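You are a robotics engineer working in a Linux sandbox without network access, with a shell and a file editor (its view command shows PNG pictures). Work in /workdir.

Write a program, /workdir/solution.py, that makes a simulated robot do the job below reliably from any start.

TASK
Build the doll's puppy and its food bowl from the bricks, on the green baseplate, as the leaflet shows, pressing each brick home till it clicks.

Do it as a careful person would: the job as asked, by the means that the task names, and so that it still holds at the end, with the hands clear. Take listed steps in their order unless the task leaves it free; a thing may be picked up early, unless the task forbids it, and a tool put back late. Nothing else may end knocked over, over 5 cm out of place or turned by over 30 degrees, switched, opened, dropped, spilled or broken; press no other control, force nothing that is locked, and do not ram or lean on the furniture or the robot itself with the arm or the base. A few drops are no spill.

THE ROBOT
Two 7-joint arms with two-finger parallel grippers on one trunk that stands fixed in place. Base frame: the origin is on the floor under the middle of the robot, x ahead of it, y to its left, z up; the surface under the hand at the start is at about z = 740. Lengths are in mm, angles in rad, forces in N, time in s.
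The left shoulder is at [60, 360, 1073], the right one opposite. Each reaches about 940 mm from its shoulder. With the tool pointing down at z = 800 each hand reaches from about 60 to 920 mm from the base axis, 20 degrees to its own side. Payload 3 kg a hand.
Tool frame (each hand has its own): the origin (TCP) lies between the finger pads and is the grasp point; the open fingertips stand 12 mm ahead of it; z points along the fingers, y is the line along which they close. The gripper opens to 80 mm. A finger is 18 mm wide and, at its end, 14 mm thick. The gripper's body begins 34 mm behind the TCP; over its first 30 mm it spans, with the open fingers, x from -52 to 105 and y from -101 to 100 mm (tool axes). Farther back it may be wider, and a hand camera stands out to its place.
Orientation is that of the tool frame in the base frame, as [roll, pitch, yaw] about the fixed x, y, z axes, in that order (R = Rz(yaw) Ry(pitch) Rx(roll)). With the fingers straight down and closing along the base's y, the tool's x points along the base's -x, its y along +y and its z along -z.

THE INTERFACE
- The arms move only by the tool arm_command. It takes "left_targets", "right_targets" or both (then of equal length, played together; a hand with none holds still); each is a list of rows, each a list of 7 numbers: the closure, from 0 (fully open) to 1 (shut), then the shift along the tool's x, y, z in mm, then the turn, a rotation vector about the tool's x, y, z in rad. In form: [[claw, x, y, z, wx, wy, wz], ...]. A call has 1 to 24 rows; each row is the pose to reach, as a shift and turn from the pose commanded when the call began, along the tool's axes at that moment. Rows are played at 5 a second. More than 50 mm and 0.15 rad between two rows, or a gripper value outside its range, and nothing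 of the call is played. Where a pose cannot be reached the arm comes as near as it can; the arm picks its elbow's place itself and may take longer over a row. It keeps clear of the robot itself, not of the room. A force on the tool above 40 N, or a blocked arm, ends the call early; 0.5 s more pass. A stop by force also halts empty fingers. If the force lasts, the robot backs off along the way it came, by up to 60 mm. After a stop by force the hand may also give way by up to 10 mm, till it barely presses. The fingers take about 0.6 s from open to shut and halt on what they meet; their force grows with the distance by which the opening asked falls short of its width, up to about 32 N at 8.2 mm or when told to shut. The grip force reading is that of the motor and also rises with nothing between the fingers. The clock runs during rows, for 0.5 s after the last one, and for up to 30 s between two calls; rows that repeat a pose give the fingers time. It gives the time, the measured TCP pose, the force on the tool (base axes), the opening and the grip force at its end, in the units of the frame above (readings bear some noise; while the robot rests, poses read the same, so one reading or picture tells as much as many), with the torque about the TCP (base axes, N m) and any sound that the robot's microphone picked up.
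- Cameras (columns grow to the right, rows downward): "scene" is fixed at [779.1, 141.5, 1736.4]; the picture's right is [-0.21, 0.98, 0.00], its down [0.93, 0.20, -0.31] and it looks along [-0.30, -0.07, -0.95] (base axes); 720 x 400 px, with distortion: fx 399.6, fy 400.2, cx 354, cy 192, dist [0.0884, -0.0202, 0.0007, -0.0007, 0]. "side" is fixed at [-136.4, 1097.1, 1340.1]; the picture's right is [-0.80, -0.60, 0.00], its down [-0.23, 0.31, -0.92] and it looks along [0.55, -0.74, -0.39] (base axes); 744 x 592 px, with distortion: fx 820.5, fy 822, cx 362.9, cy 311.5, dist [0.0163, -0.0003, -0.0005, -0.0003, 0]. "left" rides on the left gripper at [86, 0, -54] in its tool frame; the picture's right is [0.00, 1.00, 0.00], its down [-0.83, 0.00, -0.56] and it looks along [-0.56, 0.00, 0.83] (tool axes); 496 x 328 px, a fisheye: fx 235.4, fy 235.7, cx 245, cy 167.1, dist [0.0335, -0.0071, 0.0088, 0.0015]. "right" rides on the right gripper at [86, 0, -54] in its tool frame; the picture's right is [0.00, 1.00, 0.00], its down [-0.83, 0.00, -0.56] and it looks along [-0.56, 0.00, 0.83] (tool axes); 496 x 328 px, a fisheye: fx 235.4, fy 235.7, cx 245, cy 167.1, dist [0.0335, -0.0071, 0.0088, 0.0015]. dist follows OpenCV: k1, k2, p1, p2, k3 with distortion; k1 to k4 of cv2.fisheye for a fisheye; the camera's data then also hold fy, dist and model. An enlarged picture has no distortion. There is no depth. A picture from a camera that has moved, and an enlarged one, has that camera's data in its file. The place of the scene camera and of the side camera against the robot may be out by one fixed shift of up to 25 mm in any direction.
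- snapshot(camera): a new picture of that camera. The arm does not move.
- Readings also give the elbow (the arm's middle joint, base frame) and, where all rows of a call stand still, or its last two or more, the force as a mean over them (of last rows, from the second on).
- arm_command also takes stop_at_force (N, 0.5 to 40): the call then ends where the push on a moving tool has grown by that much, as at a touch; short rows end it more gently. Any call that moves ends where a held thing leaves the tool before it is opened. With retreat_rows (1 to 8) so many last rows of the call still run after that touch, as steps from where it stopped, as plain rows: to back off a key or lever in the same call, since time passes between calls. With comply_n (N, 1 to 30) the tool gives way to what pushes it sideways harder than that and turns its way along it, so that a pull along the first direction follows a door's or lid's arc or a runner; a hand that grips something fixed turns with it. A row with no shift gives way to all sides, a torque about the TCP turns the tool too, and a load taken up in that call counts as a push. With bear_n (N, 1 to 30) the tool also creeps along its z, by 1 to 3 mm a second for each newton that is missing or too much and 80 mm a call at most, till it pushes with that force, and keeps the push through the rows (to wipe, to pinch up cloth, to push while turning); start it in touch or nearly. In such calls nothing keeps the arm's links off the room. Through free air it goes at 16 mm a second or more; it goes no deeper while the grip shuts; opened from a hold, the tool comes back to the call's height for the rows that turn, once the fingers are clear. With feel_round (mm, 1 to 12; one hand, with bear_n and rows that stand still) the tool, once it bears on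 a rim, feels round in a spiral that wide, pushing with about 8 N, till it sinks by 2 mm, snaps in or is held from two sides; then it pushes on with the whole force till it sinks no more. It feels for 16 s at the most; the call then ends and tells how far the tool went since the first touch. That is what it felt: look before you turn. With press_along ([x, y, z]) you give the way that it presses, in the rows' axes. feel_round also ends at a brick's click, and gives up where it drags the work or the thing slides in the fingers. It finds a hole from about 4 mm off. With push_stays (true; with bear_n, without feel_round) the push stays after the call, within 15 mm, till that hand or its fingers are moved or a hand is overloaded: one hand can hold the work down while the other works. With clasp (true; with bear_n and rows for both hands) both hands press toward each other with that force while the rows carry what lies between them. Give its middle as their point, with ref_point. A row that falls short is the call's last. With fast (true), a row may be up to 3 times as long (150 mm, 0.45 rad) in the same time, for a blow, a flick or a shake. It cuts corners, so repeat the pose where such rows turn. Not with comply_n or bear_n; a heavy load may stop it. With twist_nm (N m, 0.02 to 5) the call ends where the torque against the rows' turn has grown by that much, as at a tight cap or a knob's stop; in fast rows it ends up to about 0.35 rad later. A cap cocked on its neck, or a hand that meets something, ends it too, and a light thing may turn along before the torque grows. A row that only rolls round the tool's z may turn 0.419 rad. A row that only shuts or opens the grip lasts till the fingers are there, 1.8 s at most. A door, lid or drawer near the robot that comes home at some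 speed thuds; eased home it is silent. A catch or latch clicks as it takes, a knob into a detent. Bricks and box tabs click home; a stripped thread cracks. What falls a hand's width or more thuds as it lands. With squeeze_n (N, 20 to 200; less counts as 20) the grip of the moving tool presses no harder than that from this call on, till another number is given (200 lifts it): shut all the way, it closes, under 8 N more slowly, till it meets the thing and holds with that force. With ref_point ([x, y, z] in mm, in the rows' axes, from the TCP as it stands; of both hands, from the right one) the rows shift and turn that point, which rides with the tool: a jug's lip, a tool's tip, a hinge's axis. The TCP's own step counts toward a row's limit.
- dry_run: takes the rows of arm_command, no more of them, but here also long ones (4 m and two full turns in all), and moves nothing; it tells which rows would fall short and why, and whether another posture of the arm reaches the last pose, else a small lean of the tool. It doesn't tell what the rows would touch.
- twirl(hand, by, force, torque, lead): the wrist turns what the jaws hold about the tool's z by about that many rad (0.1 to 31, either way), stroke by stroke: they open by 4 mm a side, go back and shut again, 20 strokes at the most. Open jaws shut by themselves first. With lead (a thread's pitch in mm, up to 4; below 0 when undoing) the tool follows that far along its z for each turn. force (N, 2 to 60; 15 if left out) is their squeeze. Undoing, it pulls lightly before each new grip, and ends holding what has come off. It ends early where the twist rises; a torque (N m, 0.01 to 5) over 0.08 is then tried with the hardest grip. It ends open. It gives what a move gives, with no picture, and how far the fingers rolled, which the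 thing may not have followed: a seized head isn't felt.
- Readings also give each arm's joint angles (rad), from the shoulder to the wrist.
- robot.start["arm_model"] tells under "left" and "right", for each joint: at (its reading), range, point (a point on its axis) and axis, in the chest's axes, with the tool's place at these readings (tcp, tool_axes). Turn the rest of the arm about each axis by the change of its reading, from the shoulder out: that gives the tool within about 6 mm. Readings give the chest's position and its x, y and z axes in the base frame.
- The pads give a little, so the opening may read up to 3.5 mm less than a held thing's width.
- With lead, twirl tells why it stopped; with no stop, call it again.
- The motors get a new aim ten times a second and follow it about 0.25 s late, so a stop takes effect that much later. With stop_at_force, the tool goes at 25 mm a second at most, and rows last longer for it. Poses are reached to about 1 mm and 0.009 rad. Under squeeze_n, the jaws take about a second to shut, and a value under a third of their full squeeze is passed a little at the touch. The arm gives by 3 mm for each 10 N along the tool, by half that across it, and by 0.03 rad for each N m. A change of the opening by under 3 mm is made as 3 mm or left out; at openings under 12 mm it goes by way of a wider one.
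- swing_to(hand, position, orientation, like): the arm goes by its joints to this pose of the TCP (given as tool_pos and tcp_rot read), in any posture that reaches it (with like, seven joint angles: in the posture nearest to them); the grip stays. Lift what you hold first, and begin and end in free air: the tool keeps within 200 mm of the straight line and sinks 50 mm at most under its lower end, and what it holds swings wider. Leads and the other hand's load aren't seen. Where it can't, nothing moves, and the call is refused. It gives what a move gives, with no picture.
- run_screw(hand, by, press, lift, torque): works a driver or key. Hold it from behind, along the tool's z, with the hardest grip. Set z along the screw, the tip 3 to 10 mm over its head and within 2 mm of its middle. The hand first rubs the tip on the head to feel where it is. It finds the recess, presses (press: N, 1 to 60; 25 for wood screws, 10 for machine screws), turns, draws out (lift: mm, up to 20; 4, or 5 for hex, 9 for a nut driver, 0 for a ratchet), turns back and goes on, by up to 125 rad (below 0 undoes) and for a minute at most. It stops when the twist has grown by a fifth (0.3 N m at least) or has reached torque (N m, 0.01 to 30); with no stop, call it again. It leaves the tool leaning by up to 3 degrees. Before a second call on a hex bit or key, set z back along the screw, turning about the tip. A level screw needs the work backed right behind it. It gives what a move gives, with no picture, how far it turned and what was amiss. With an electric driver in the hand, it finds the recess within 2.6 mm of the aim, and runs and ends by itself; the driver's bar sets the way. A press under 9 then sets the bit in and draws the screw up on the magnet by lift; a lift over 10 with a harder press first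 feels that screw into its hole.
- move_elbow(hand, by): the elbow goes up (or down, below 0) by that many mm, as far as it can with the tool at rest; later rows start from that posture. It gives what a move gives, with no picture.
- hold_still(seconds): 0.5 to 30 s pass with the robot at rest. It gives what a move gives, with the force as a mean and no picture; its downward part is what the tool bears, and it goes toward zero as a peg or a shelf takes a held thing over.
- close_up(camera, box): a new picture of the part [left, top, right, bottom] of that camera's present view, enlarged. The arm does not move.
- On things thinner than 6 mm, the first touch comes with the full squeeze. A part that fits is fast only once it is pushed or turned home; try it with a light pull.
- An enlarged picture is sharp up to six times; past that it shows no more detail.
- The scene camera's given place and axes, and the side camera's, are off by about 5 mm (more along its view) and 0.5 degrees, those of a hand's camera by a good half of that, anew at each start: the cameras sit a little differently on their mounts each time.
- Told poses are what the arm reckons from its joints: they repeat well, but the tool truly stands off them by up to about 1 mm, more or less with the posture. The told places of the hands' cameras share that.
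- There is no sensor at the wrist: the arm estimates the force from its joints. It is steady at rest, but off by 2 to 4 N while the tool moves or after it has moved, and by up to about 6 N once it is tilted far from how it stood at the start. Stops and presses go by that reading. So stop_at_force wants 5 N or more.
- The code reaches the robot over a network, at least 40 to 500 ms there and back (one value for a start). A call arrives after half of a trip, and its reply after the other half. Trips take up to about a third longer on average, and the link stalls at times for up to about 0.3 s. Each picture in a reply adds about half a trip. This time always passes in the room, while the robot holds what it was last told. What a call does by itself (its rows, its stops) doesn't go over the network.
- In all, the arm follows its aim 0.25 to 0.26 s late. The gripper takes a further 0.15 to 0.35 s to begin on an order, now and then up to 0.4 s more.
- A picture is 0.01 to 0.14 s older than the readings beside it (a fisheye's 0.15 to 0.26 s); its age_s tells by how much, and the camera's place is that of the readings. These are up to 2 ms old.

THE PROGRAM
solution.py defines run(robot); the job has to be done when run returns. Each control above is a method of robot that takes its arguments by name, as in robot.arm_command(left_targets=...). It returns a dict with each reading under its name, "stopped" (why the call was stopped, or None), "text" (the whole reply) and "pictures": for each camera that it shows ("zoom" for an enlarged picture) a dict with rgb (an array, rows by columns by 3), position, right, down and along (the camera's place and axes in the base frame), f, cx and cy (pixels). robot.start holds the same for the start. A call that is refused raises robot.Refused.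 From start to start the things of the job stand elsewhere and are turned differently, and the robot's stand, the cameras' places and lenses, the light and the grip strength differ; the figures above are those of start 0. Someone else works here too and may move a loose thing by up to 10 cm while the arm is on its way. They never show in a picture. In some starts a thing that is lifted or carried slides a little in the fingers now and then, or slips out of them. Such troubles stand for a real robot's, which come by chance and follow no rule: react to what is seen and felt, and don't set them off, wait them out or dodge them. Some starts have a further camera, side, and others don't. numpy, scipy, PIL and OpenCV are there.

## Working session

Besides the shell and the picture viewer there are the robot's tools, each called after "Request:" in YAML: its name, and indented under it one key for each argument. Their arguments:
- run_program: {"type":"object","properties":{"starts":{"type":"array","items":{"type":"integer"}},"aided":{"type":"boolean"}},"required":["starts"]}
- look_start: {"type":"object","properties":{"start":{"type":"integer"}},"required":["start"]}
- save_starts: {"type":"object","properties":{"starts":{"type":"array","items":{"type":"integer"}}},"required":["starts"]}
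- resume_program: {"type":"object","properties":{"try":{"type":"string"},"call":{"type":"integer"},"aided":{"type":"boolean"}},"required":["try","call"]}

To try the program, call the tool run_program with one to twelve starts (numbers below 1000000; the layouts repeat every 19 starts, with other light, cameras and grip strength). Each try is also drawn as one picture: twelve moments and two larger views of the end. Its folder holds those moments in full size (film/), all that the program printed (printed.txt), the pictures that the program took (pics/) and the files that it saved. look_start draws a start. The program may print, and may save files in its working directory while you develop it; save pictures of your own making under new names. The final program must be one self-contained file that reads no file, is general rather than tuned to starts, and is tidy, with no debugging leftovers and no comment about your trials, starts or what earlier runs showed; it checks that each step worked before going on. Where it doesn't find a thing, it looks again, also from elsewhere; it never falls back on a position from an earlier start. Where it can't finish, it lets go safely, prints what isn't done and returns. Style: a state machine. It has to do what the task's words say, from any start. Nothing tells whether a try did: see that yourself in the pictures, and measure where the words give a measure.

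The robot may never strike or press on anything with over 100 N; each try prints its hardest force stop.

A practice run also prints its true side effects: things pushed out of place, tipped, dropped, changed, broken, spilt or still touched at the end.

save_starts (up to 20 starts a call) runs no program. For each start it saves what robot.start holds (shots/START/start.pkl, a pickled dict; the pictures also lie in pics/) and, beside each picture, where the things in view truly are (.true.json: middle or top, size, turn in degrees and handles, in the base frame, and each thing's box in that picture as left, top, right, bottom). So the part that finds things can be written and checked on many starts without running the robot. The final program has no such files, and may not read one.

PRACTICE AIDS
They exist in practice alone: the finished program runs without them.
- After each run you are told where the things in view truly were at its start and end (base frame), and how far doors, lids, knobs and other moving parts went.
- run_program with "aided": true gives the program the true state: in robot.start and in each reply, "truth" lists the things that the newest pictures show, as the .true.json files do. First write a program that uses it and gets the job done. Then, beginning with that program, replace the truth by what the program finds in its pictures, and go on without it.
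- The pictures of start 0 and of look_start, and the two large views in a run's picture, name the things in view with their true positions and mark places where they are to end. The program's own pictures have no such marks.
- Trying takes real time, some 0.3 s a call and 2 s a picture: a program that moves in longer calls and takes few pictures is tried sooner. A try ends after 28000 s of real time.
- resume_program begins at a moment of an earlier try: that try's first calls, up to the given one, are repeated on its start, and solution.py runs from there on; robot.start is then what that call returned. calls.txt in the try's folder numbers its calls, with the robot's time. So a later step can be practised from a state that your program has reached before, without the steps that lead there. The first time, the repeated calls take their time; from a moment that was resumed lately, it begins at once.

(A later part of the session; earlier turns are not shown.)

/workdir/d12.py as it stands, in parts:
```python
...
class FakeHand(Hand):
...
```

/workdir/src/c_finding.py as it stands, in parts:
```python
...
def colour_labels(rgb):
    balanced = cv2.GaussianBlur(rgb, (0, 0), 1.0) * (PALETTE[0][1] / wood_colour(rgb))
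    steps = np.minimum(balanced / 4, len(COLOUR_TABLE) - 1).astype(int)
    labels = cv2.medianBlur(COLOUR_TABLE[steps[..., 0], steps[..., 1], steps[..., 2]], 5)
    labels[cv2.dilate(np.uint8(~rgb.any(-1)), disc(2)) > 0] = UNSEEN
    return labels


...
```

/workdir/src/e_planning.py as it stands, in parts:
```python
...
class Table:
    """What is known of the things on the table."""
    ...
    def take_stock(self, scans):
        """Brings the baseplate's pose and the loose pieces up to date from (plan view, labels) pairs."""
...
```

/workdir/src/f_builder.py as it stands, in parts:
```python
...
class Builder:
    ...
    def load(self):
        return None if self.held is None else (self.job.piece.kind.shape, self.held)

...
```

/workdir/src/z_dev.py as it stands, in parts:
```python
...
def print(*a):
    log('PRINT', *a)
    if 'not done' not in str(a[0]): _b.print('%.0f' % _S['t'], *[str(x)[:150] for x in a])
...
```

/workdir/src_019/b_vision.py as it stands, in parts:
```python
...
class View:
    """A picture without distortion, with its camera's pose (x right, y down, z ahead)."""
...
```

Request:
run_program:
  starts: [16,17,18,9,12,14,15,2]
  aided: true

```text
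start 16: the program ran to its end; ended at 1061 s after 729 calls; force stops 0; side effects: none; picture: runs/022_start16/film.png
truly, at the start (base frame, mm): green base plate middle [680.0, 70.0, 745.0], turned 172.0 degrees; white two-by-two brick middle [645.0, -144.0, 752.0], turned -160.0 degrees; white two-by-two brick middle [456.0, 128.0, 752.0], turned -84.0 degrees; orange two-by-two brick middle [674.0, 166.0, 752.0], turned -160.0 degrees; orange two-by-two brick middle [441.0, -315.0, 752.0], turned -33.0 degrees; blue two-by-two brick middle [631.0, 416.0, 752.0], turned -55.0 degrees; yellow two-by-two building tile middle [590.0, -110.0, 743.0], turned 13.0 degrees; white two-by-six building plate middle [818.0, 266.0, 745.0], turned 89.0 degrees; orange two-by-four brick middle [492.0, 62.0, 752.0], turned -97.0 degrees; white two-by-two brick middle [712.0, -264.0, 752.0], turned -68.0 degrees; brown two-by-two building tile middle [449.0, 470.0, 743.0], turned 130.0 degrees; orange two-by-two sloped brick middle [742.0, -33.0, 752.0], turned -155.0 degrees; red two-by-two building plate middle [512.0, -292.0, 745.0], turned -124.0 degrees; white two-by-three brick middle [446.0, 301.0, 752.0], turned 62.0 degrees; orange two-by-four building plate middle [479.0, -230.0, 745.0], turned -164.0 degrees; black one-by-two building tile middle [607.0, 351.0, 743.0], turned -27.0 degrees
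truly, at the end (base frame, mm): green base plate middle [680.0, 67.0, 745.0], turned 172.0 degrees; white two-by-two brick middle [664.0, 70.0, 758.0], turned -98.0 degrees; white two-by-two brick middle [727.0, 61.0, 758.0], turned -8.0 degrees; orange two-by-two brick middle [727.0, 61.0, 777.0], turned -98.0 degrees; orange two-by-two brick middle [664.0, 70.0, 777.0], turned 82.0 degrees; blue two-by-two brick middle [620.0, 108.0, 758.0], turned -8.0 degrees; yellow two-by-two building tile middle [620.0, 108.0, 769.0], turned 82.0 degrees; white two-by-six building plate middle [695.0, 65.0, 790.0], turned 172.0 degrees; orange two-by-four brick middle [711.0, 63.0, 803.0], turned -8.0 degrees; white two-by-two brick middle [664.0, 70.0, 803.0], turned 82.0 degrees; brown two-by-two building tile middle [695.0, 65.0, 814.0], turned 172.0 degrees; orange two-by-two sloped brick middle [727.0, 61.0, 822.0], turned 172.0 degrees; red two-by-two building plate middle [664.0, 70.0, 816.0], turned -8.0 degrees; white two-by-three brick middle [656.0, 71.0, 829.0], turned 172.0 degrees; orange two-by-four building plate middle [664.0, 70.0, 867.0], turned -98.0 degrees; black one-by-two building tile middle [640.0, 73.0, 839.0], turned -98.0 degrees
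531 approach: the left hand was stopped in row 9 (left hand): the held thing left the tool; the commanded pose is now the measured one
built 20 troubles 1 real 1275

start 17: the program ran to its end; ended at 944 s after 696 calls; force stops 0; side effects: none; picture: runs/022_start17/film.png
truly, at the start (base frame, mm): green base plate middle [528.0, -7.0, 745.0], turned 7.0 degrees; white two-by-two brick middle [391.0, -21.0, 752.0], turned 132.0 degrees; white two-by-two brick middle [477.0, 337.0, 752.0], turned -63.0 degrees; orange two-by-two brick middle [635.0, 329.0, 752.0], turned -108.0 degrees; orange two-by-two brick middle [411.0, -151.0, 752.0], turned 28.0 degrees; blue two-by-two brick middle [616.0, 251.0, 752.0], turned -134.0 degrees; yellow two-by-two building tile middle [676.0, -297.0, 743.0], turned -92.0 degrees; white two-by-six building plate middle [655.0, 153.0, 745.0], turned -50.0 degrees; orange two-by-four brick middle [564.0, -169.0, 752.0], turned -127.0 degrees; white two-by-two brick middle [671.0, 46.0, 752.0], turned -159.0 degrees; brown two-by-two building tile middle [522.0, 198.0, 743.0], turned 125.0 degrees; orange two-by-two sloped brick middle [459.0, 277.0, 752.0], turned -171.0 degrees; red two-by-two building plate middle [649.0, -172.0, 745.0], turned 34.0 degrees; white two-by-three brick middle [721.0, 433.0, 752.0], turned 11.0 degrees; orange two-by-four building plate middle [517.0, 94.0, 745.0], turned -173.0 degrees; black one-by-two building tile middle [529.0, 282.0, 743.0], turned -127.0 degrees
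truly, at the end (base frame, mm): green base plate middle [523.0, -10.0, 745.0], turned 9.0 degrees; white two-by-two brick middle [571.0, -2.0, 758.0], turned -171.0 degrees; white two-by-two brick middle [508.0, -12.0, 758.0], turned 9.0 degrees; orange two-by-two brick middle [508.0, -12.0, 854.0], turned -80.0 degrees; orange two-by-two brick middle [571.0, -2.0, 777.0], turned 100.0 degrees; blue two-by-two brick middle [455.0, 11.0, 758.0], turned -81.0 degrees; yellow two-by-two building tile middle [455.0, 11.0, 769.0], turned 9.0 degrees; white two-by-six building plate middle [539.0, -7.0, 790.0], turned 9.0 degrees; orange two-by-four brick middle [555.0, -5.0, 803.0], turned 9.0 degrees; white two-by-two brick middle [508.0, -12.0, 803.0], turned 9.0 degrees; brown two-by-two building tile middle [539.0, -7.0, 814.0], turned -171.0 degrees; orange two-by-two sloped brick middle [571.0, -2.0, 822.0], turned -171.0 degrees; red two-by-two building plate middle [508.0, -12.0, 816.0], turned -171.0 degrees; white two-by-three brick middle [500.0, -14.0, 829.0], turned -171.0 degrees; orange two-by-four building plate middle [508.0, -12.0, 841.0], turned 99.0 degrees; black one-by-two building tile middle [484.0, -16.0, 839.0], turned -81.0 degrees
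98 approach: the baseplate is not where it was
178 reach: the orange 2x2 brick is not where it was
built 20 troubles 2 real 1262

start 18: the program ran to its end; ended at 270 s after 186 calls; force stops 0; side effects: none; picture: runs/022_start18/film.png
truly, at the start (base frame, mm): green base plate middle [692.0, 90.0, 745.0], turned -97.0 degrees; white two-by-two brick middle [653.0, -282.0, 752.0], turned -2.0 degrees; white two-by-two brick middle [656.0, 219.0, 752.0], turned 70.0 degrees; orange two-by-two brick middle [599.0, 427.0, 752.0], turned 169.0 degrees; orange two-by-two brick middle [658.0, -57.0, 752.0], turned -6.0 degrees; blue two-by-two brick middle [784.0, 162.0, 752.0], turned -103.0 degrees; yellow two-by-two building tile middle [840.0, 65.0, 743.0], turned 75.0 degrees; white two-by-six building plate middle [667.0, 393.0, 745.0], turned -75.0 degrees; orange two-by-four brick middle [563.0, -40.0, 752.0], turned -60.0 degrees; white two-by-two brick middle [570.0, -163.0, 752.0], turned -122.0 degrees; brown two-by-two building tile middle [938.0, 336.0, 743.0], turned -169.0 degrees; orange two-by-two sloped brick middle [794.0, 221.0, 752.0], turned 134.0 degrees; red two-by-two building plate middle [778.0, -242.0, 745.0], turned 39.0 degrees; white two-by-three brick middle [559.0, 102.0, 752.0], turned 75.0 degrees; orange two-by-four building plate middle [812.0, -162.0, 745.0], turned -35.0 degrees; black one-by-two building tile middle [549.0, 400.0, 743.0], turned 39.0 degrees
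truly, at the end (base frame, mm): green base plate middle [694.0, 89.0, 745.0], turned -97.0 degrees; white two-by-two brick middle [653.0, -282.0, 752.0], turned -2.0 degrees; white two-by-two brick middle [698.0, 139.0, 762.0], turned -96.0 degrees; orange two-by-two brick middle [599.0, 427.0, 752.0], turned 169.0 degrees; orange two-by-two brick middle [658.0, -57.0, 752.0], turned -6.0 degrees; blue two-by-two brick middle [784.0, 162.0, 752.0], turned -103.0 degrees; yellow two-by-two building tile middle [840.0, 65.0, 743.0], turned 75.0 degrees; white two-by-six building plate middle [667.0, 393.0, 745.0], turned -75.0 degrees; orange two-by-four brick middle [564.0, -41.0, 752.0], turned -59.0 degrees; white two-by-two brick middle [585.0, 8.0, 756.0], turned 131.0 degrees; brown two-by-two building tile middle [938.0, 336.0, 743.0], turned -169.0 degrees; orange two-by-two sloped brick middle [794.0, 221.0, 752.0], turned 134.0 degrees; red two-by-two building plate middle [778.0, -242.0, 745.0], turned 39.0 degrees; white two-by-three brick middle [559.0, 102.0, 752.0], turned 75.0 degrees; orange two-by-four building plate middle [812.0, -162.0, 745.0], turned -35.0 degrees; black one-by-two building tile middle [549.0, 400.0, 743.0], turned 39.0 degrees
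66 approach: the left hand was stopped in row 5 (left hand): the held thing left the tool; the commanded pose is now the measured one
177 align: the left hand was stopped in row 2 (left hand): the force on the tool changed by as much as was asked; the commanded pose now lies on the row's
194 align: the left hand was stopped in row 2 (left hand): the force on the tool changed by as much as was asked; the commanded pose now lies on the row's
211 align: the left hand was stopped in row 2 (left hand): the force on the tool changed by as much as was asked; the commanded pose now lies on the row's
231 set_down: the left hand was stopped in row 1 (left hand): the force on the tool changed by as much as was asked; the commanded pose now lies on the ro
256 set_down: the left hand was stopped in row 1 (left hand): the force on the tool changed by as much as was asked; the commanded pose now lies on the ro
built 0 troubles 6 real 409

start 9: the program did not end by itself; ended at 786 s after 590 calls; force stops 0; side effects: none; picture: runs/022_start9/film.png
truly, at the start (base frame, mm): green base plate middle [620.0, 115.0, 745.0], turned 8.0 degrees; white two-by-two brick middle [718.0, -218.0, 752.0], turned 48.0 degrees; white two-by-two brick middle [612.0, 299.0, 752.0], turned -117.0 degrees; orange two-by-two brick middle [681.0, 267.0, 752.0], turned -10.0 degrees; orange two-by-two brick middle [567.0, -80.0, 752.0], turned 83.0 degrees; blue two-by-two brick middle [673.0, -57.0, 752.0], turned 39.0 degrees; yellow two-by-two building tile middle [497.0, 61.0, 743.0], turned 113.0 degrees; white two-by-six building plate middle [742.0, 313.0, 745.0], turned -91.0 degrees; orange two-by-four brick middle [724.0, -132.0, 752.0], turned -58.0 degrees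; white two-by-two brick middle [781.0, -35.0, 752.0], turned -74.0 degrees; brown two-by-two building tile middle [540.0, 490.0, 743.0], turned -84.0 degrees; orange two-by-two sloped brick middle [766.0, 146.0, 752.0], turned -87.0 degrees; red two-by-two building plate middle [505.0, -285.0, 745.0], turned 179.0 degrees; white two-by-three brick middle [647.0, 21.0, 752.0], turned 179.0 degrees; orange two-by-four building plate middle [769.0, 71.0, 745.0], turned -103.0 degrees; black one-by-two building tile middle [492.0, 337.0, 743.0], turned 25.0 degrees
truly, at the end (base frame, mm): green base plate middle [619.0, 113.0, 745.0], turned 9.0 degrees; white two-by-two brick middle [603.0, 111.0, 758.0], turned -171.0 degrees; white two-by-two brick middle [666.0, 120.0, 758.0], turned -81.0 degrees; orange two-by-two brick middle [666.0, 120.0, 777.0], turned 9.0 degrees; orange two-by-two brick middle [603.0, 111.0, 777.0], turned -171.0 degrees; blue two-by-two brick middle [551.0, 135.0, 758.0], turned -171.0 degrees; yellow two-by-two building tile middle [551.0, 135.0, 769.0], turned -81.0 degrees; white two-by-six building plate middle [635.0, 115.0, 790.0], turned 9.0 degrees; orange two-by-four brick middle [651.0, 118.0, 803.0], turned 9.0 degrees; white two-by-two brick middle [603.0, 111.0, 803.0], turned 99.0 degrees; brown two-by-two building tile middle [635.0, 115.0, 814.0], turned 9.0 degrees; orange two-by-two sloped brick middle [666.0, 120.0, 822.0], turned -171.0 degrees; red two-by-two building plate middle [603.0, 111.0, 816.0], turned -81.0 degrees; white two-by-three brick middle [595.0, 109.0, 829.0], turned -171.0 degrees; orange two-by-four building plate middle [603.0, 111.0, 841.0], turned 99.0 degrees; black one-by-two building tile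 middle [535.0, 199.0, 748.0], turned 100.0 degrees
159 reach: the orange 2x2 brick is not where it was
758 approach: the left hand was stopped in row 20 (left hand): the held thing left the tool; the commanded pose is now the measured one

start 12: the program ran to its end; ended at 929 s after 750 calls; force stops 0; side effects: none; picture: runs/022_start12/film.png
truly, at the start (base frame, mm): green base plate middle [532.0, 93.0, 745.0], turned 83.0 degrees; white two-by-two brick middle [604.0, -152.0, 752.0], turned -57.0 degrees; white two-by-two brick middle [485.0, 265.0, 752.0], turned 6.0 degrees; orange two-by-two brick middle [432.0, 467.0, 752.0], turned 30.0 degrees; orange two-by-two brick middle [686.0, 122.0, 752.0], turned -31.0 degrees; blue two-by-two brick middle [711.0, -19.0, 752.0], turned -5.0 degrees; yellow two-by-two building tile middle [410.0, -227.0, 743.0], turned -34.0 degrees; white two-by-six building plate middle [525.0, 418.0, 745.0], turned -138.0 degrees; orange two-by-four brick middle [508.0, -265.0, 752.0], turned -6.0 degrees; white two-by-two brick middle [580.0, -229.0, 752.0], turned -85.0 degrees; brown two-by-two building tile middle [429.0, 219.0, 743.0], turned 135.0 degrees; orange two-by-two sloped brick middle [630.0, 155.0, 752.0], turned -90.0 degrees; red two-by-two building plate middle [499.0, -144.0, 745.0], turned -131.0 degrees; white two-by-three brick middle [492.0, -43.0, 752.0], turned -131.0 degrees; orange two-by-four building plate middle [611.0, -76.0, 745.0], turned -168.0 degrees; black one-by-two building tile middle [690.0, 267.0, 743.0], turned 83.0 degrees
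truly, at the end (base frame, mm): green base plate middle [529.0, 90.0, 745.0], turned 83.0 degrees; white two-by-two brick middle [527.0, 74.0, 758.0], turned 83.0 degrees; white two-by-two brick middle [535.0, 138.0, 758.0], turned 83.0 degrees; orange two-by-two brick middle [527.0, 74.0, 854.0], turned -97.0 degrees; orange two-by-two brick middle [527.0, 74.0, 777.0], turned 173.0 degrees; blue two-by-two brick middle [489.0, 31.0, 758.0], turned 173.0 degrees; yellow two-by-two building tile middle [489.0, 31.0, 769.0], turned 83.0 degrees; white two-by-six building plate middle [531.0, 106.0, 790.0], turned 83.0 degrees; orange two-by-four brick middle [533.0, 122.0, 803.0], turned 83.0 degrees; white two-by-two brick middle [527.0, 74.0, 803.0], turned -97.0 degrees; brown two-by-two building tile middle [531.0, 106.0, 814.0], turned 83.0 degrees; orange two-by-two sloped brick middle [535.0, 138.0, 822.0], turned -97.0 degrees; red two-by-two building plate middle [527.0, 74.0, 816.0], turned -97.0 degrees; white two-by-three brick middle [526.0, 66.0, 829.0], turned -97.0 degrees; orange two-by-four building plate middle [527.0, 74.0, 841.0], turned 173.0 degrees; black one-by-two building tile middle [525.0, 50.0, 839.0], turned -7.0 degrees
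48 approach: the left hand was stopped in row 11 (left hand): the held thing left the tool; the commanded pose is now the measured one
764 reach: the brown 1x2 brick is not where it was
838 approach: the right hand was stopped in row 19 (right hand): the held thing left the tool; the commanded pose is now the measured one
built 20 troubles 3 real 1261

start 14: the program ran to its end; ended at 415 s after 427 calls; force stops 0; side effects: none; picture: runs/022_start14/film.png
truly, at the start (base frame, mm): green base plate middle [546.0, 91.0, 745.0], turned -93.0 degrees; white two-by-two brick middle [474.0, -192.0, 752.0], turned -168.0 degrees; white two-by-two brick middle [451.0, 446.0, 752.0], turned -169.0 degrees; orange two-by-two brick middle [523.0, 492.0, 752.0], turned -134.0 degrees; orange two-by-two brick middle [537.0, -249.0, 752.0], turned -94.0 degrees; blue two-by-two brick middle [492.0, 298.0, 752.0], turned -126.0 degrees; yellow two-by-two building tile middle [449.0, -73.0, 743.0], turned -70.0 degrees; white two-by-six building plate middle [699.0, 335.0, 745.0], turned -163.0 degrees; orange two-by-four brick middle [388.0, -22.0, 752.0], turned -80.0 degrees; white two-by-two brick middle [429.0, -278.0, 752.0], turned -111.0 degrees; brown two-by-two building tile middle [654.0, 410.0, 743.0], turned 172.0 degrees; orange two-by-two sloped brick middle [599.0, 414.0, 752.0], turned 122.0 degrees; red two-by-two building plate middle [645.0, 139.0, 745.0], turned 38.0 degrees; white two-by-three brick middle [589.0, 309.0, 752.0], turned 164.0 degrees; orange two-by-four building plate middle [537.0, -98.0, 745.0], turned -4.0 degrees; black one-by-two building tile middle [443.0, 80.0, 743.0], turned 98.0 degrees
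truly, at the end (base frame, mm): green base plate middle [548.0, 92.0, 745.0], turned -93.0 degrees; white two-by-two brick middle [546.0, 44.0, 758.0], turned -93.0 degrees; white two-by-two brick middle [549.0, 108.0, 758.0], turned -93.0 degrees; orange two-by-two brick middle [523.0, 492.0, 752.0], turned -134.0 degrees; orange two-by-two brick middle [549.0, 108.0, 777.0], turned -2.0 degrees; blue two-by-two brick middle [583.0, 156.0, 762.0], turned -92.0 degrees; yellow two-by-two building tile middle [449.0, -73.0, 743.0], turned -70.0 degrees; white two-by-six building plate middle [699.0, 335.0, 745.0], turned -163.0 degrees; orange two-by-four brick middle [388.0, -22.0, 752.0], turned -80.0 degrees; white two-by-two brick middle [374.0, -326.0, 752.0], turned -101.0 degrees; brown two-by-two building tile middle [654.0, 410.0, 743.0], turned 172.0 degrees; orange two-by-two sloped brick middle [599.0, 414.0, 752.0], turned 122.0 degrees; red two-by-two building plate middle [645.0, 139.0, 745.0], turned 38.0 degrees; white two-by-three brick middle [589.0, 309.0, 752.0], turned 164.0 degrees; orange two-by-four building plate middle [537.0, -98.0, 745.0], turned -4.0 degrees; black one-by-two building tile middle [443.0, 80.0, 743.0], turned 98.0 degrees
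34 reach: the white 2x2 brick is not where it was
254 approach: the left hand was stopped in row 14 (left hand): the held thing left the tool; the commanded pose is now the measured one
406 no blue 2x2 brick can be found and taken
built 4 troubles 2 real 702

start 15: the program ran to its end; ended at 818 s after 644 calls; force stops 0; side effects: none; picture: runs/022_start15/film.png
truly, at the start (base frame, mm): green base plate middle [650.0, 68.0, 745.0], turned 83.0 degrees; white two-by-two brick middle [514.0, -95.0, 752.0], turned -176.0 degrees; white two-by-two brick middle [631.0, 359.0, 752.0], turned 101.0 degrees; orange two-by-two brick middle [852.0, 261.0, 752.0], turned 155.0 degrees; orange two-by-two brick middle [762.0, -128.0, 752.0], turned 94.0 degrees; blue two-by-two brick middle [663.0, 201.0, 752.0], turned -153.0 degrees; yellow two-by-two building tile middle [591.0, -103.0, 743.0], turned 59.0 degrees; white two-by-six building plate middle [767.0, 326.0, 745.0], turned -169.0 degrees; orange two-by-four brick middle [766.0, 106.0, 752.0], turned -81.0 degrees; white two-by-two brick middle [518.0, 12.0, 752.0], turned 78.0 degrees; brown two-by-two building tile middle [646.0, 530.0, 743.0], turned -51.0 degrees; orange two-by-two sloped brick middle [547.0, 431.0, 752.0], turned -117.0 degrees; red two-by-two building plate middle [781.0, 234.0, 745.0], turned 144.0 degrees; white two-by-three brick middle [872.0, 372.0, 752.0], turned -178.0 degrees; orange two-by-four building plate middle [750.0, -20.0, 745.0], turned 110.0 degrees; black one-by-two building tile middle [608.0, 259.0, 743.0], turned 116.0 degrees
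truly, at the end (base frame, mm): green base plate middle [646.0, 73.0, 745.0], turned 82.0 degrees; white two-by-two brick middle [644.0, 57.0, 758.0], turned 82.0 degrees; white two-by-two brick middle [644.0, 57.0, 803.0], turned 82.0 degrees; orange two-by-two brick middle [644.0, 57.0, 854.0], turned -8.0 degrees; orange two-by-two brick middle [644.0, 57.0, 777.0], turned -8.0 degrees; blue two-by-two brick middle [606.0, 14.0, 758.0], turned 82.0 degrees; yellow two-by-two building tile middle [606.0, 14.0, 769.0], turned 172.0 degrees; white two-by-six building plate middle [648.0, 89.0, 790.0], turned 82.0 degrees; orange two-by-four brick middle [650.0, 105.0, 803.0], turned 82.0 degrees; white two-by-two brick middle [652.0, 121.0, 758.0], turned 172.0 degrees; brown two-by-two building tile middle [648.0, 89.0, 814.0], turned -98.0 degrees; orange two-by-two sloped brick middle [652.0, 121.0, 822.0], turned -97.0 degrees; red two-by-two building plate middle [644.0, 57.0, 816.0], turned 82.0 degrees; white two-by-three brick middle [643.0, 49.0, 829.0], turned 82.0 degrees; orange two-by-four building plate middle [644.0, 57.0, 867.0], turned -8.0 degrees; black one-by-two building tile middle [641.0, 33.0, 839.0], turned -7.0 degrees
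built 20 troubles 0 real 1111

start 2: the program ran to its end; ended at 966 s after 776 calls; force stops 0; side effects: none; picture: runs/022_start2/film.png
truly, at the start (base frame, mm): green base plate middle [711.0, 8.0, 745.0], turned -90.0 degrees; white two-by-two brick middle [771.0, -171.0, 752.0], turned 79.0 degrees; white two-by-two brick middle [856.0, 62.0, 752.0], turned 59.0 degrees; orange two-by-two brick middle [536.0, 121.0, 752.0], turned -6.0 degrees; orange two-by-two brick middle [645.0, -354.0, 752.0], turned 25.0 degrees; blue two-by-two brick middle [781.0, 398.0, 752.0], turned 140.0 degrees; yellow two-by-two building tile middle [667.0, -114.0, 743.0], turned 8.0 degrees; white two-by-six building plate middle [717.0, 308.0, 745.0], turned 63.0 degrees; orange two-by-four brick middle [587.0, -282.0, 752.0], turned 122.0 degrees; white two-by-two brick middle [861.0, -340.0, 752.0], turned 163.0 degrees; brown two-by-two building tile middle [590.0, 309.0, 743.0], turned 139.0 degrees; orange two-by-two sloped brick middle [802.0, 146.0, 752.0], turned 32.0 degrees; red two-by-two building plate middle [608.0, -53.0, 745.0], turned 5.0 degrees; white two-by-three brick middle [539.0, 38.0, 752.0], turned -88.0 degrees; orange two-by-four building plate middle [835.0, -36.0, 745.0], turned 29.0 degrees; black one-by-two building tile middle [617.0, 211.0, 743.0], turned -18.0 degrees
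truly, at the end (base frame, mm): green base plate middle [707.0, 10.0, 745.0], turned -88.0 degrees; white two-by-two brick middle [705.0, 58.0, 758.0], turned 92.0 degrees; white two-by-two brick middle [707.0, -6.0, 803.0], turned 2.0 degrees; orange two-by-two brick middle [705.0, 58.0, 777.0], turned -178.0 degrees; orange two-by-two brick middle [708.0, -6.0, 854.0], turned -178.0 degrees; blue two-by-two brick middle [677.0, -55.0, 758.0], turned 2.0 degrees; yellow two-by-two building tile middle [677.0, -55.0, 769.0], turned -88.0 degrees; white two-by-six building plate middle [706.0, 26.0, 790.0], turned 92.0 degrees; orange two-by-four brick middle [706.0, 42.0, 803.0], turned 92.0 degrees; white two-by-two brick middle [707.0, -5.0, 758.0], turned 2.0 degrees; brown two-by-two building tile middle [706.0, 26.0, 814.0], turned 92.0 degrees; orange two-by-two sloped brick middle [705.0, 58.0, 822.0], turned -88.0 degrees; red two-by-two building plate middle [708.0, -5.0, 816.0], turned 92.0 degrees; white two-by-three brick middle [708.0, -13.0, 829.0], turned -88.0 degrees; orange two-by-four building plate middle [708.0, -6.0, 841.0], turned 2.0 degrees; black one-by-two building tile middle [709.0, -29.0, 839.0], turned 2.0 degrees
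built 20 troubles 0 real 1335
```

```bash
cd /workdir; tail -22 runs/022_start9/log.txt | cut -c1-200; ls runs/022_start9; cat runs/022_start9/printed.txt; tail -3 runs/022_start9/calls.txt; tail -8 runs/022_start9/stock.txt; echo; grep -v "sight err\|SUNK" runs/022_start18/log.txt | sed -n '18,50p' | cut -c1-160
```

```text
 743.3    cmd r 22  [378.8, -499.4, 1060.4] F [0.2, 2.6, 0.6] w 70.7 j 0.2 -0.7 -0.6
 748.7    cmd l 14  [490.4, 342.5, 790.8] F [0.2, 1.8, 1.2] w 46.8 j 0.1 0.3 -0.0
 748.7    seen pic 189 black 1x2 tile 0.66 [492.7 337.2 740.0 | 25.3] expected [492.8 339.0 740.0 | 25.8]
 750.0    cmd l 2  [490.2, 339.9, 777.8] F [-2.2, 0.4, 1.3] w 46.8 j 0.1 0.3 -0.0
 750.0 GRASP (real 999 call 548)
 751.8    cmd l 2 {'stop_at_force': 9} [491.0, 341.1, 753.4] F [-0.8, -0.3, 1.0] w 46.8 j 0.1 0.4 -0.0
 754.0    cmd l 1  [490.8, 340.4, 753.6] F [-0.6, 0.6, 0.5] w 30.9 j 0.1 0.4 -0.0 pic 190:0.74
 754.0    TAKEN [ 0.06  0.   -0.62 -0.    0.8   0.  ] z 0.52
 754.0 APPROACH (real 1002 call 551)
 758.4    cmd l 24  [553.1, 167.7, 866.9] F [-0.5, -1.3, -0.6] w 12.7 j 0.4 0.3 -0.0 heard: thud stopped in row 20 (left hand): the held thing left the tool; the commanded pose is now the measured one
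 758.4 PRINT approach: the left hand was stopped in row 20 (left hand): the held thing left the tool; the commanded pose is now the measured one
 758.4 RECOVER (real 1006 call 552)
 762.0    cmd l 1  [553.1, 167.8, 866.9] F [-1.0, 1.2, -1.5] w 39.0 j 0.4 0.3 -0.0
 763.0    cmd l 2  [553.1, 168.0, 902.0] F [-1.5, -1.6, -0.3] w 39.0 j 0.4 0.2 -0.0
 764.9    cmd l 6  [462.9, 167.4, 1060.0] F [0.3, 0.8, 1.4] w 39.0 j 0.4 -0.3 0.0
 764.9    stock [619.6 115.1 740.0 | -171.0] missing ['black 1x2 tile'] 5
 764.9 SURVEY (real 1013 call 561)
 768.5    cmd l 5  [439.6, 259.7, 1059.6] F [-0.9, -3.0, -0.4] w 39.0 j 0.3 -0.5 -0.1
 772.4    cmd l 7  [690.3, 260.0, 1060.1] F [-1.4, 0.7, 1.1] w 39.0 j 0.3 0.3 -0.1
 777.1    cmd l 12  [380.4, 500.4, 1059.5] F [0.8, 1.2, 0.9] w 39.0 j -0.0 -0.7 -0.4
 780.6    cmd r 14  [439.4, -258.9, 1059.9] F [0.3, 1.3, 0.0] w 70.7 j -0.2 -0.5 0.4
 784.4    cmd r 7  [690.2, -260.4, 1059.3] F [-0.5, 0.8, 0.9] w 70.7 j -0.2 0.3 0.4
calls.txt
film
film.png
log.txt
pics
printed.txt
solution.py
stock.txt
159 reach: the orange 2x2 brick is not where it was
758 approach: the left hand was stopped in row 20 (left hand): the held thing left the tool; the commanded pose is now the measured one
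588 785.5 s close_up
589 785.7 s close_up
590 786.0 s close_up
orange 2x4 plate [513.5 -26.1 740.0 | 45.2] 0.79

brown 1x2 brick [520.0 213.7 740.0 | 105.2] 0.49
orange 2x4 plate [606.5 -253.2 740.0 | 91.3] 0.76
orange 2x2 brick [632.7 -172.2 740.0 | 60.4] 0.70
pink 2x2 plate [840.3 387.1 740.0 | 60.4] 0.66
brown 1x2 brick [781.9 416.4 740.0 | 153.0] 0.54


  33.4 REACH (real 76 call 38)
  48.5    cmd r 12  [380.3, -500.2, 1059.4] F [-0.1, 0.2, 1.8] w 39.9 j -0.2 -0.6 -0.2
  52.3    cmd l 15  [652.7, 220.7, 796.6] F [-0.5, -0.6, -0.5] w 46.9 j 0.2 0.6 0.0
  52.3    seen pic 28 white 2x2 brick 0.78 [655.5 218.6 740.0 | 70.6] expected [655.9 219.9 740.0 | 71.0]
  54.2    cmd l 2  [652.1, 220.0, 783.1] F [-0.4, 0.3, 0.5] w 46.9 j 0.2 0.6 0.0
  54.2 GRASP (real 92 call 42)
  56.3    cmd l 2 {'stop_at_force': 9} [652.6, 219.8, 758.6] F [0.1, 1.1, 0.6] w 46.9 j 0.2 0.7 0.0
  58.9    cmd l 1  [652.6, 219.8, 758.7] F [0.0, 1.1, 0.5] w 31.0 j 0.2 0.7 0.0 pic 29:0.71
  58.9    TAKEN [ 1.09  0.   -1.48  0.   -0.61  0.  ] z 1.68
  58.9 APPROACH (real 98 call 45)
  64.5    cmd l 24  [696.8, 144.6, 801.4] F [-0.9, 0.4, -1.2] w 31.0 j -0.1 0.8 0.5
  66.1    cmd l 5  [701.2, 137.2, 794.0] F [1.7, -0.6, -0.3] w 0.0 j -0.1 0.9 0.6 stopped in row 5 (left hand): the held thing left the tool; the commanded pose
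  66.1 PRINT approach: the left hand was stopped in row 5 (left hand): the held thing left the tool; the commanded pose is now the measured one
  66.1 RECOVER (real 109 call 47)
  70.4    cmd l 1  [701.2, 137.2, 794.0] F [1.6, -0.6, -0.5] w 38.9 j -0.1 0.9 0.6
  71.7    cmd l 2  [701.0, 136.8, 829.2] F [1.1, -1.1, -1.4] w 38.9 j -0.2 0.8 0.6
  77.3    cmd l 24  [668.4, 46.1, 1019.9] F [0.1, -0.3, -1.4] w 38.9 j 0.3 0.5 0.3
  79.4    cmd l 6  [661.5, 26.8, 1059.9] F [0.5, -0.4, -0.5] w 38.9 j 0.4 0.5 0.2
  79.4    stock [691.6 91.1 740.0 | -97.0] missing ['white 2x2 brick', 'orange 2x4 brick'] 19
  79.4 SURVEY (real 128 call 57)
  84.7    cmd l 7  [489.3, 149.7, 1059.7] F [-0.4, -1.7, 0.2] w 38.9 j 0.3 -0.2 0.2
  90.3    cmd l 7  [739.7, 150.9, 1059.7] F [0.4, -1.3, 0.1] w 38.9 j 0.2 0.5 0.1
  97.4    cmd l 15  [380.3, 500.6, 1059.5] F [0.4, -0.2, -0.3] w 38.9 j -0.2 -0.6 -0.2
 101.8    cmd r 18  [489.7, -149.5, 1059.9] F [0.7, -1.1, -0.1] w 39.9 j 0.1 -0.2 0.4
 107.3    cmd r 7  [740.4, -150.9, 1059.1] F [0.1, 1.0, -0.6] w 39.9 j 0.1 0.6 0.3
 107.3    stock [691.7 90.1 740.0 | -97.0] missing ['white 2x2 brick'] 19
 107.3 SURVEY (real 179 call 86)
 120.1    cmd r 15  [378.8, -499.9, 1059.2] F [0.4, -0.1, 1.3] w 39.9 j -0.4 -0.6 -0.0
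 122.8    cmd l 9  [410.8, 369.6, 1060.1] F [-0.6, -0.9, 0.3] w 38.9 j -0.0 -0.6 0.0
 128.2    cmd l 7  [660.1, 370.0, 1059.7] F [0.7, -1.0, -0.4] w 38.9 j -0.0 0.2 0.0
 134.0    cmd l 9  [379.6, 500.0, 1059.2] F [0.9, 0.1, -0.6] w 38.9 j -0.2 -0.6 -0.2
 136.7    cmd r 9  [410.1, -369.5, 1059.7] F [-1.0, 0.4, 0.8] w 39.9 j -0.2 -0.6 0.2
 142.0    cmd r 7  [660.3, -369.6, 1060.0] F [0.7, 0.0, 1.2] w 39.9 j -0.2 0.2 0.2
```

```bash
cd /workdir; free -m; cat /sys/fs/cgroup/memory.max /sys/fs/cgroup/memory.peak /sys/fs/cgroup/memory.events 2>/dev/null; dmesg 2>/dev/null | tail -5; ls -la runs/022_*/states.pkl runs/019_start7/states.pkl; df -h /workdir | tail -1; cat > d15.py <<'E'
from d12 import *
import resource
P=pickle.load(open('/tmp/plans.pkl','rb'))
sc=[View(*o[3:7]) for o in P if o[0]==18];del P
m=lambda: resource.getrusage(0).ru_maxrss//1024
print(m());t=time.time();scans=[(v,colour_labels(v.rgb)) for v in sc];print(m(),time.time()-t)
T=Table([FakeHand('left'),FakeHand('right')]);T.take_stock(scans);print(m(),time.time()-t);T.take_stock(scans);print(m(),time.time()-t,T.base[:2,3])
E
python3 d15.py
```

```text
               total        used        free      shared  buff/cache   available
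Mem:            3987         395        2592          13        1261        3591
Swap:              0           0           0
-rw-r--r-- 1 agent agent   1966846 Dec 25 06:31 runs/019_start7/states.pkl
-rw-r--r-- 1 agent agent 641463444 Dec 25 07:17 runs/022_start12/states.pkl
-rw-r--r-- 1 agent agent 160169290 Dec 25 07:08 runs/022_start14/states.pkl
-rw-r--r-- 1 agent agent 567961192 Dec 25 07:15 runs/022_start15/states.pkl
-rw-r--r-- 1 agent agent 587341865 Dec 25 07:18 runs/022_start16/states.pkl
-rw-r--r-- 1 agent agent 573977967 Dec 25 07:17 runs/022_start17/states.pkl
-rw-r--r-- 1 agent agent  68055296 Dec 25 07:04 runs/022_start18/states.pkl
-rw-r--r-- 1 agent agent 653381777 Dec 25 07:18 runs/022_start2/states.pkl
/dev/vda        252G  7.5G   74G  10% /
139
224 0.23507046699523926
290 4.47765326499939
290 8.70904016494751 [691.43  88.39]
```

```bash
cd /workdir; rm runs/022_*/states.pkl; grep -v "SUNK" runs/022_start18/log.txt | sed -n '53,72p;98,150p' | cut -c1-190 | sed 's/the force on the tool.*//; s/ j -*[0-9].*[0-9]$//'
```

```text
 142.0    JOB left white 2x2 brick [569.6 -161.8 758.5 | -121.6] seat 0 spot False cost 50 grip 0 w 32 open 47 slack 69
 142.0 REACH (real 230 call 116)
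 156.3    cmd r 9  [379.6, -500.5, 1059.9] F [-0.3, 0.0, 0.3] w 39.9
 162.0    cmd l 24  [571.1, -160.6, 795.7] F [-0.2, -1.6, -0.3] w 46.9
 162.0    seen pic 82 white 2x2 brick 0.77 [569.2 -163.6 740.0 | 57.9] expected [569.6 -161.8 740.0 | 58.4]
 164.1    cmd l 2  [569.8, -163.5, 781.8] F [0.4, -0.8, -0.5] w 46.9
 164.1 GRASP (real 244 call 120)
 166.1    cmd l 2 {'stop_at_force': 9} [569.9, -163.4, 758.2] F [0.8, -0.1, -1.0] w 46.9
 168.1    cmd l 1  [569.9, -163.3, 758.2] F [0.8, -0.2, -1.1] w 31.0
 168.1    TAKEN [-0.17  0.   -1.89 -0.   -3.03 -0.  ] z 1.59
 168.1 APPROACH (real 249 call 123)
 173.8    cmd l 24  [700.0, 136.4, 795.0] F [-1.6, -0.2, 3.9] w 31.0
 174.8    cmd l 1  [700.1, 136.4, 795.0] F [-1.4, -0.1, 3.7] w 31.0
 174.8    SLID [-0.37  0.08  3.64 -0.11  8.61 -1.02] w 31.0 pic 84:0.65 84:0.65 84:0.50 84:0.53 84:0.39 84:0.36 85:0.18 85:0.57
 174.8    sight err [-2.5   0.41 27.53 -3.08 -9.92 -8.01] held [-0.08  0.45 -1.75 -5.58  0.12  1.02] gap 30.1 seat [-0.14 -0.19  0.82  1.33  0.58  0.63] pic 85:0.75
 174.8 ALIGN (real 261 call 127)
 177.3    cmd l 4 {'stop_at_force': 9} [700.0, 136.4, 795.0] F [-0.4, 0.5, 0.2] w 31.0 j 0.5 0.8 -0.2 stopped in row 2 (left hand): 
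 177.3 PRINT align: the left hand was stopped in row 2 (left hand): 
 177.3 RECOVER (real 264 call 128)
 181.2    cmd l 2  [700.3, 136.9, 830.3] F [1.6, -0.3, -0.8] w 31.0
 217.3    stock [693.2 90.0 740.0 | -96.9] missing ['white 2x2 brick', 'blue 2x2 brick', 'orange 2x4 brick'] 16
 217.3 SET_DOWN (real 337 call 164)
 226.0    cmd l 24  [588.0, 5.2, 859.5] F [1.3, -0.5, 0.3] w 31.0
 228.8    cmd l 10  [567.6, -1.8, 790.5] F [0.9, -1.0, -0.5] w 31.0
 230.9    cmd l 2 {'stop_at_force': 9} [567.6, -1.6, 784.5] F [0.5, 0.1, -0.5] w 31.0 j 0.2 0.7 0.4 stopped in row 1 (left hand): 
 230.9 PRINT set_down: the left hand was stopped in row 1 (left hand): 
 230.9 RECOVER (real 353 call 168)
 234.7    cmd l 2  [567.8, -1.5, 819.5] F [-1.3, 0.3, 0.3] w 31.0
 240.4    cmd l 24  [474.3, 84.5, 1005.9] F [0.6, -1.1, -1.5] w 31.0
 243.0    cmd l 8  [446.6, 109.2, 1059.5] F [0.6, -2.7, -0.3] w 31.0
 243.0    stock [694.2 91.2 740.0 | -97.2] missing ['white 2x2 brick', 'blue 2x2 brick'] 17
 243.0 SET_DOWN (real 379 call 177)
 251.7    cmd l 24  [540.9, 24.1, 860.3] F [0.6, -0.4, 0.0] w 31.0
 254.5    cmd l 10  [568.8, -0.7, 790.4] F [1.0, 0.4, -0.2] w 31.0
 254.5    SLID [ 0.14  0.16  3.94 -0.88 29.66 -0.97] w 31.0 pic 109:0.24 109:0.63
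 256.4    cmd l 2 {'stop_at_force': 9} [568.6, -0.6, 788.8] F [1.1, 0.1, 0.3] w 31.0 j 0.2 0.7 0.4 stopped in row 1 (left hand): 
 256.4 PRINT set_down: the left hand was stopped in row 1 (left hand): 
 256.4 RECOVER (real 395 call 181)
 256.4 FINISH (real 395 call 181)
 257.9    cmd l 21 {'stop_at_force': 9} [568.7, -1.1, 788.8] F [0.7, -0.8, -0.2] w 31.0 j 0.2 0.7 0.4 stopped in row 3 (left hand): 
 259.4    cmd l 1  [568.8, -0.9, 788.8] F [0.7, -0.8, -0.4] w 38.0
 260.6    cmd l 2  [568.8, -0.9, 826.2] F [0.7, -0.8, -0.1] w 38.0
 266.3    cmd l 24  [437.2, 342.3, 986.4] F [-0.3, -0.3, -0.1] w 38.0
 269.6    cmd l 12  [377.8, 499.5, 1060.6] F [0.3, -1.2, 1.0] w 38.0
 269.6 PRINT not done: step 2, white 2x2 brick
 269.6 PRINT not done: step 2, white 2x2 brick
 269.6 PRINT not done: step 3, orange 2x2 brick
 269.6 PRINT not done: step 3, orange 2x2 brick
 269.6 PRINT not done: step 4, blue 2x2 brick
 269.6 PRINT not done: step 4, yellow 2x2 tile
 269.6 PRINT not done: step 5, white 2x6 plate
 269.6 PRINT not done: step 6, orange 2x4 brick
 269.6 PRINT not done: step 6, white 2x2 brick
 269.6 PRINT not done: step 7, brown 2x2 tile
 269.6 PRINT not done: step 7, red 2x2 plate
 269.6 PRINT not done: step 7, orange sloped brick
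 269.6 PRINT not done: step 8, white 2x3 brick
 269.6 PRINT not done: step 9, orange 2x4 plate
 269.6 PRINT not done: step 9, black 1x2 tile
 269.6 PRINT not done: step 10, orange 2x2 brick
 269.6 PRINT not done: step 10, brown 1x2 brick
 269.6 PRINT not done: step 10, brown 1x2 brick
 269.6 PRINT not done: step 11, orange 2x4 plate
 269.6 PRINT not done: step 11, pink 2x2 plate
```

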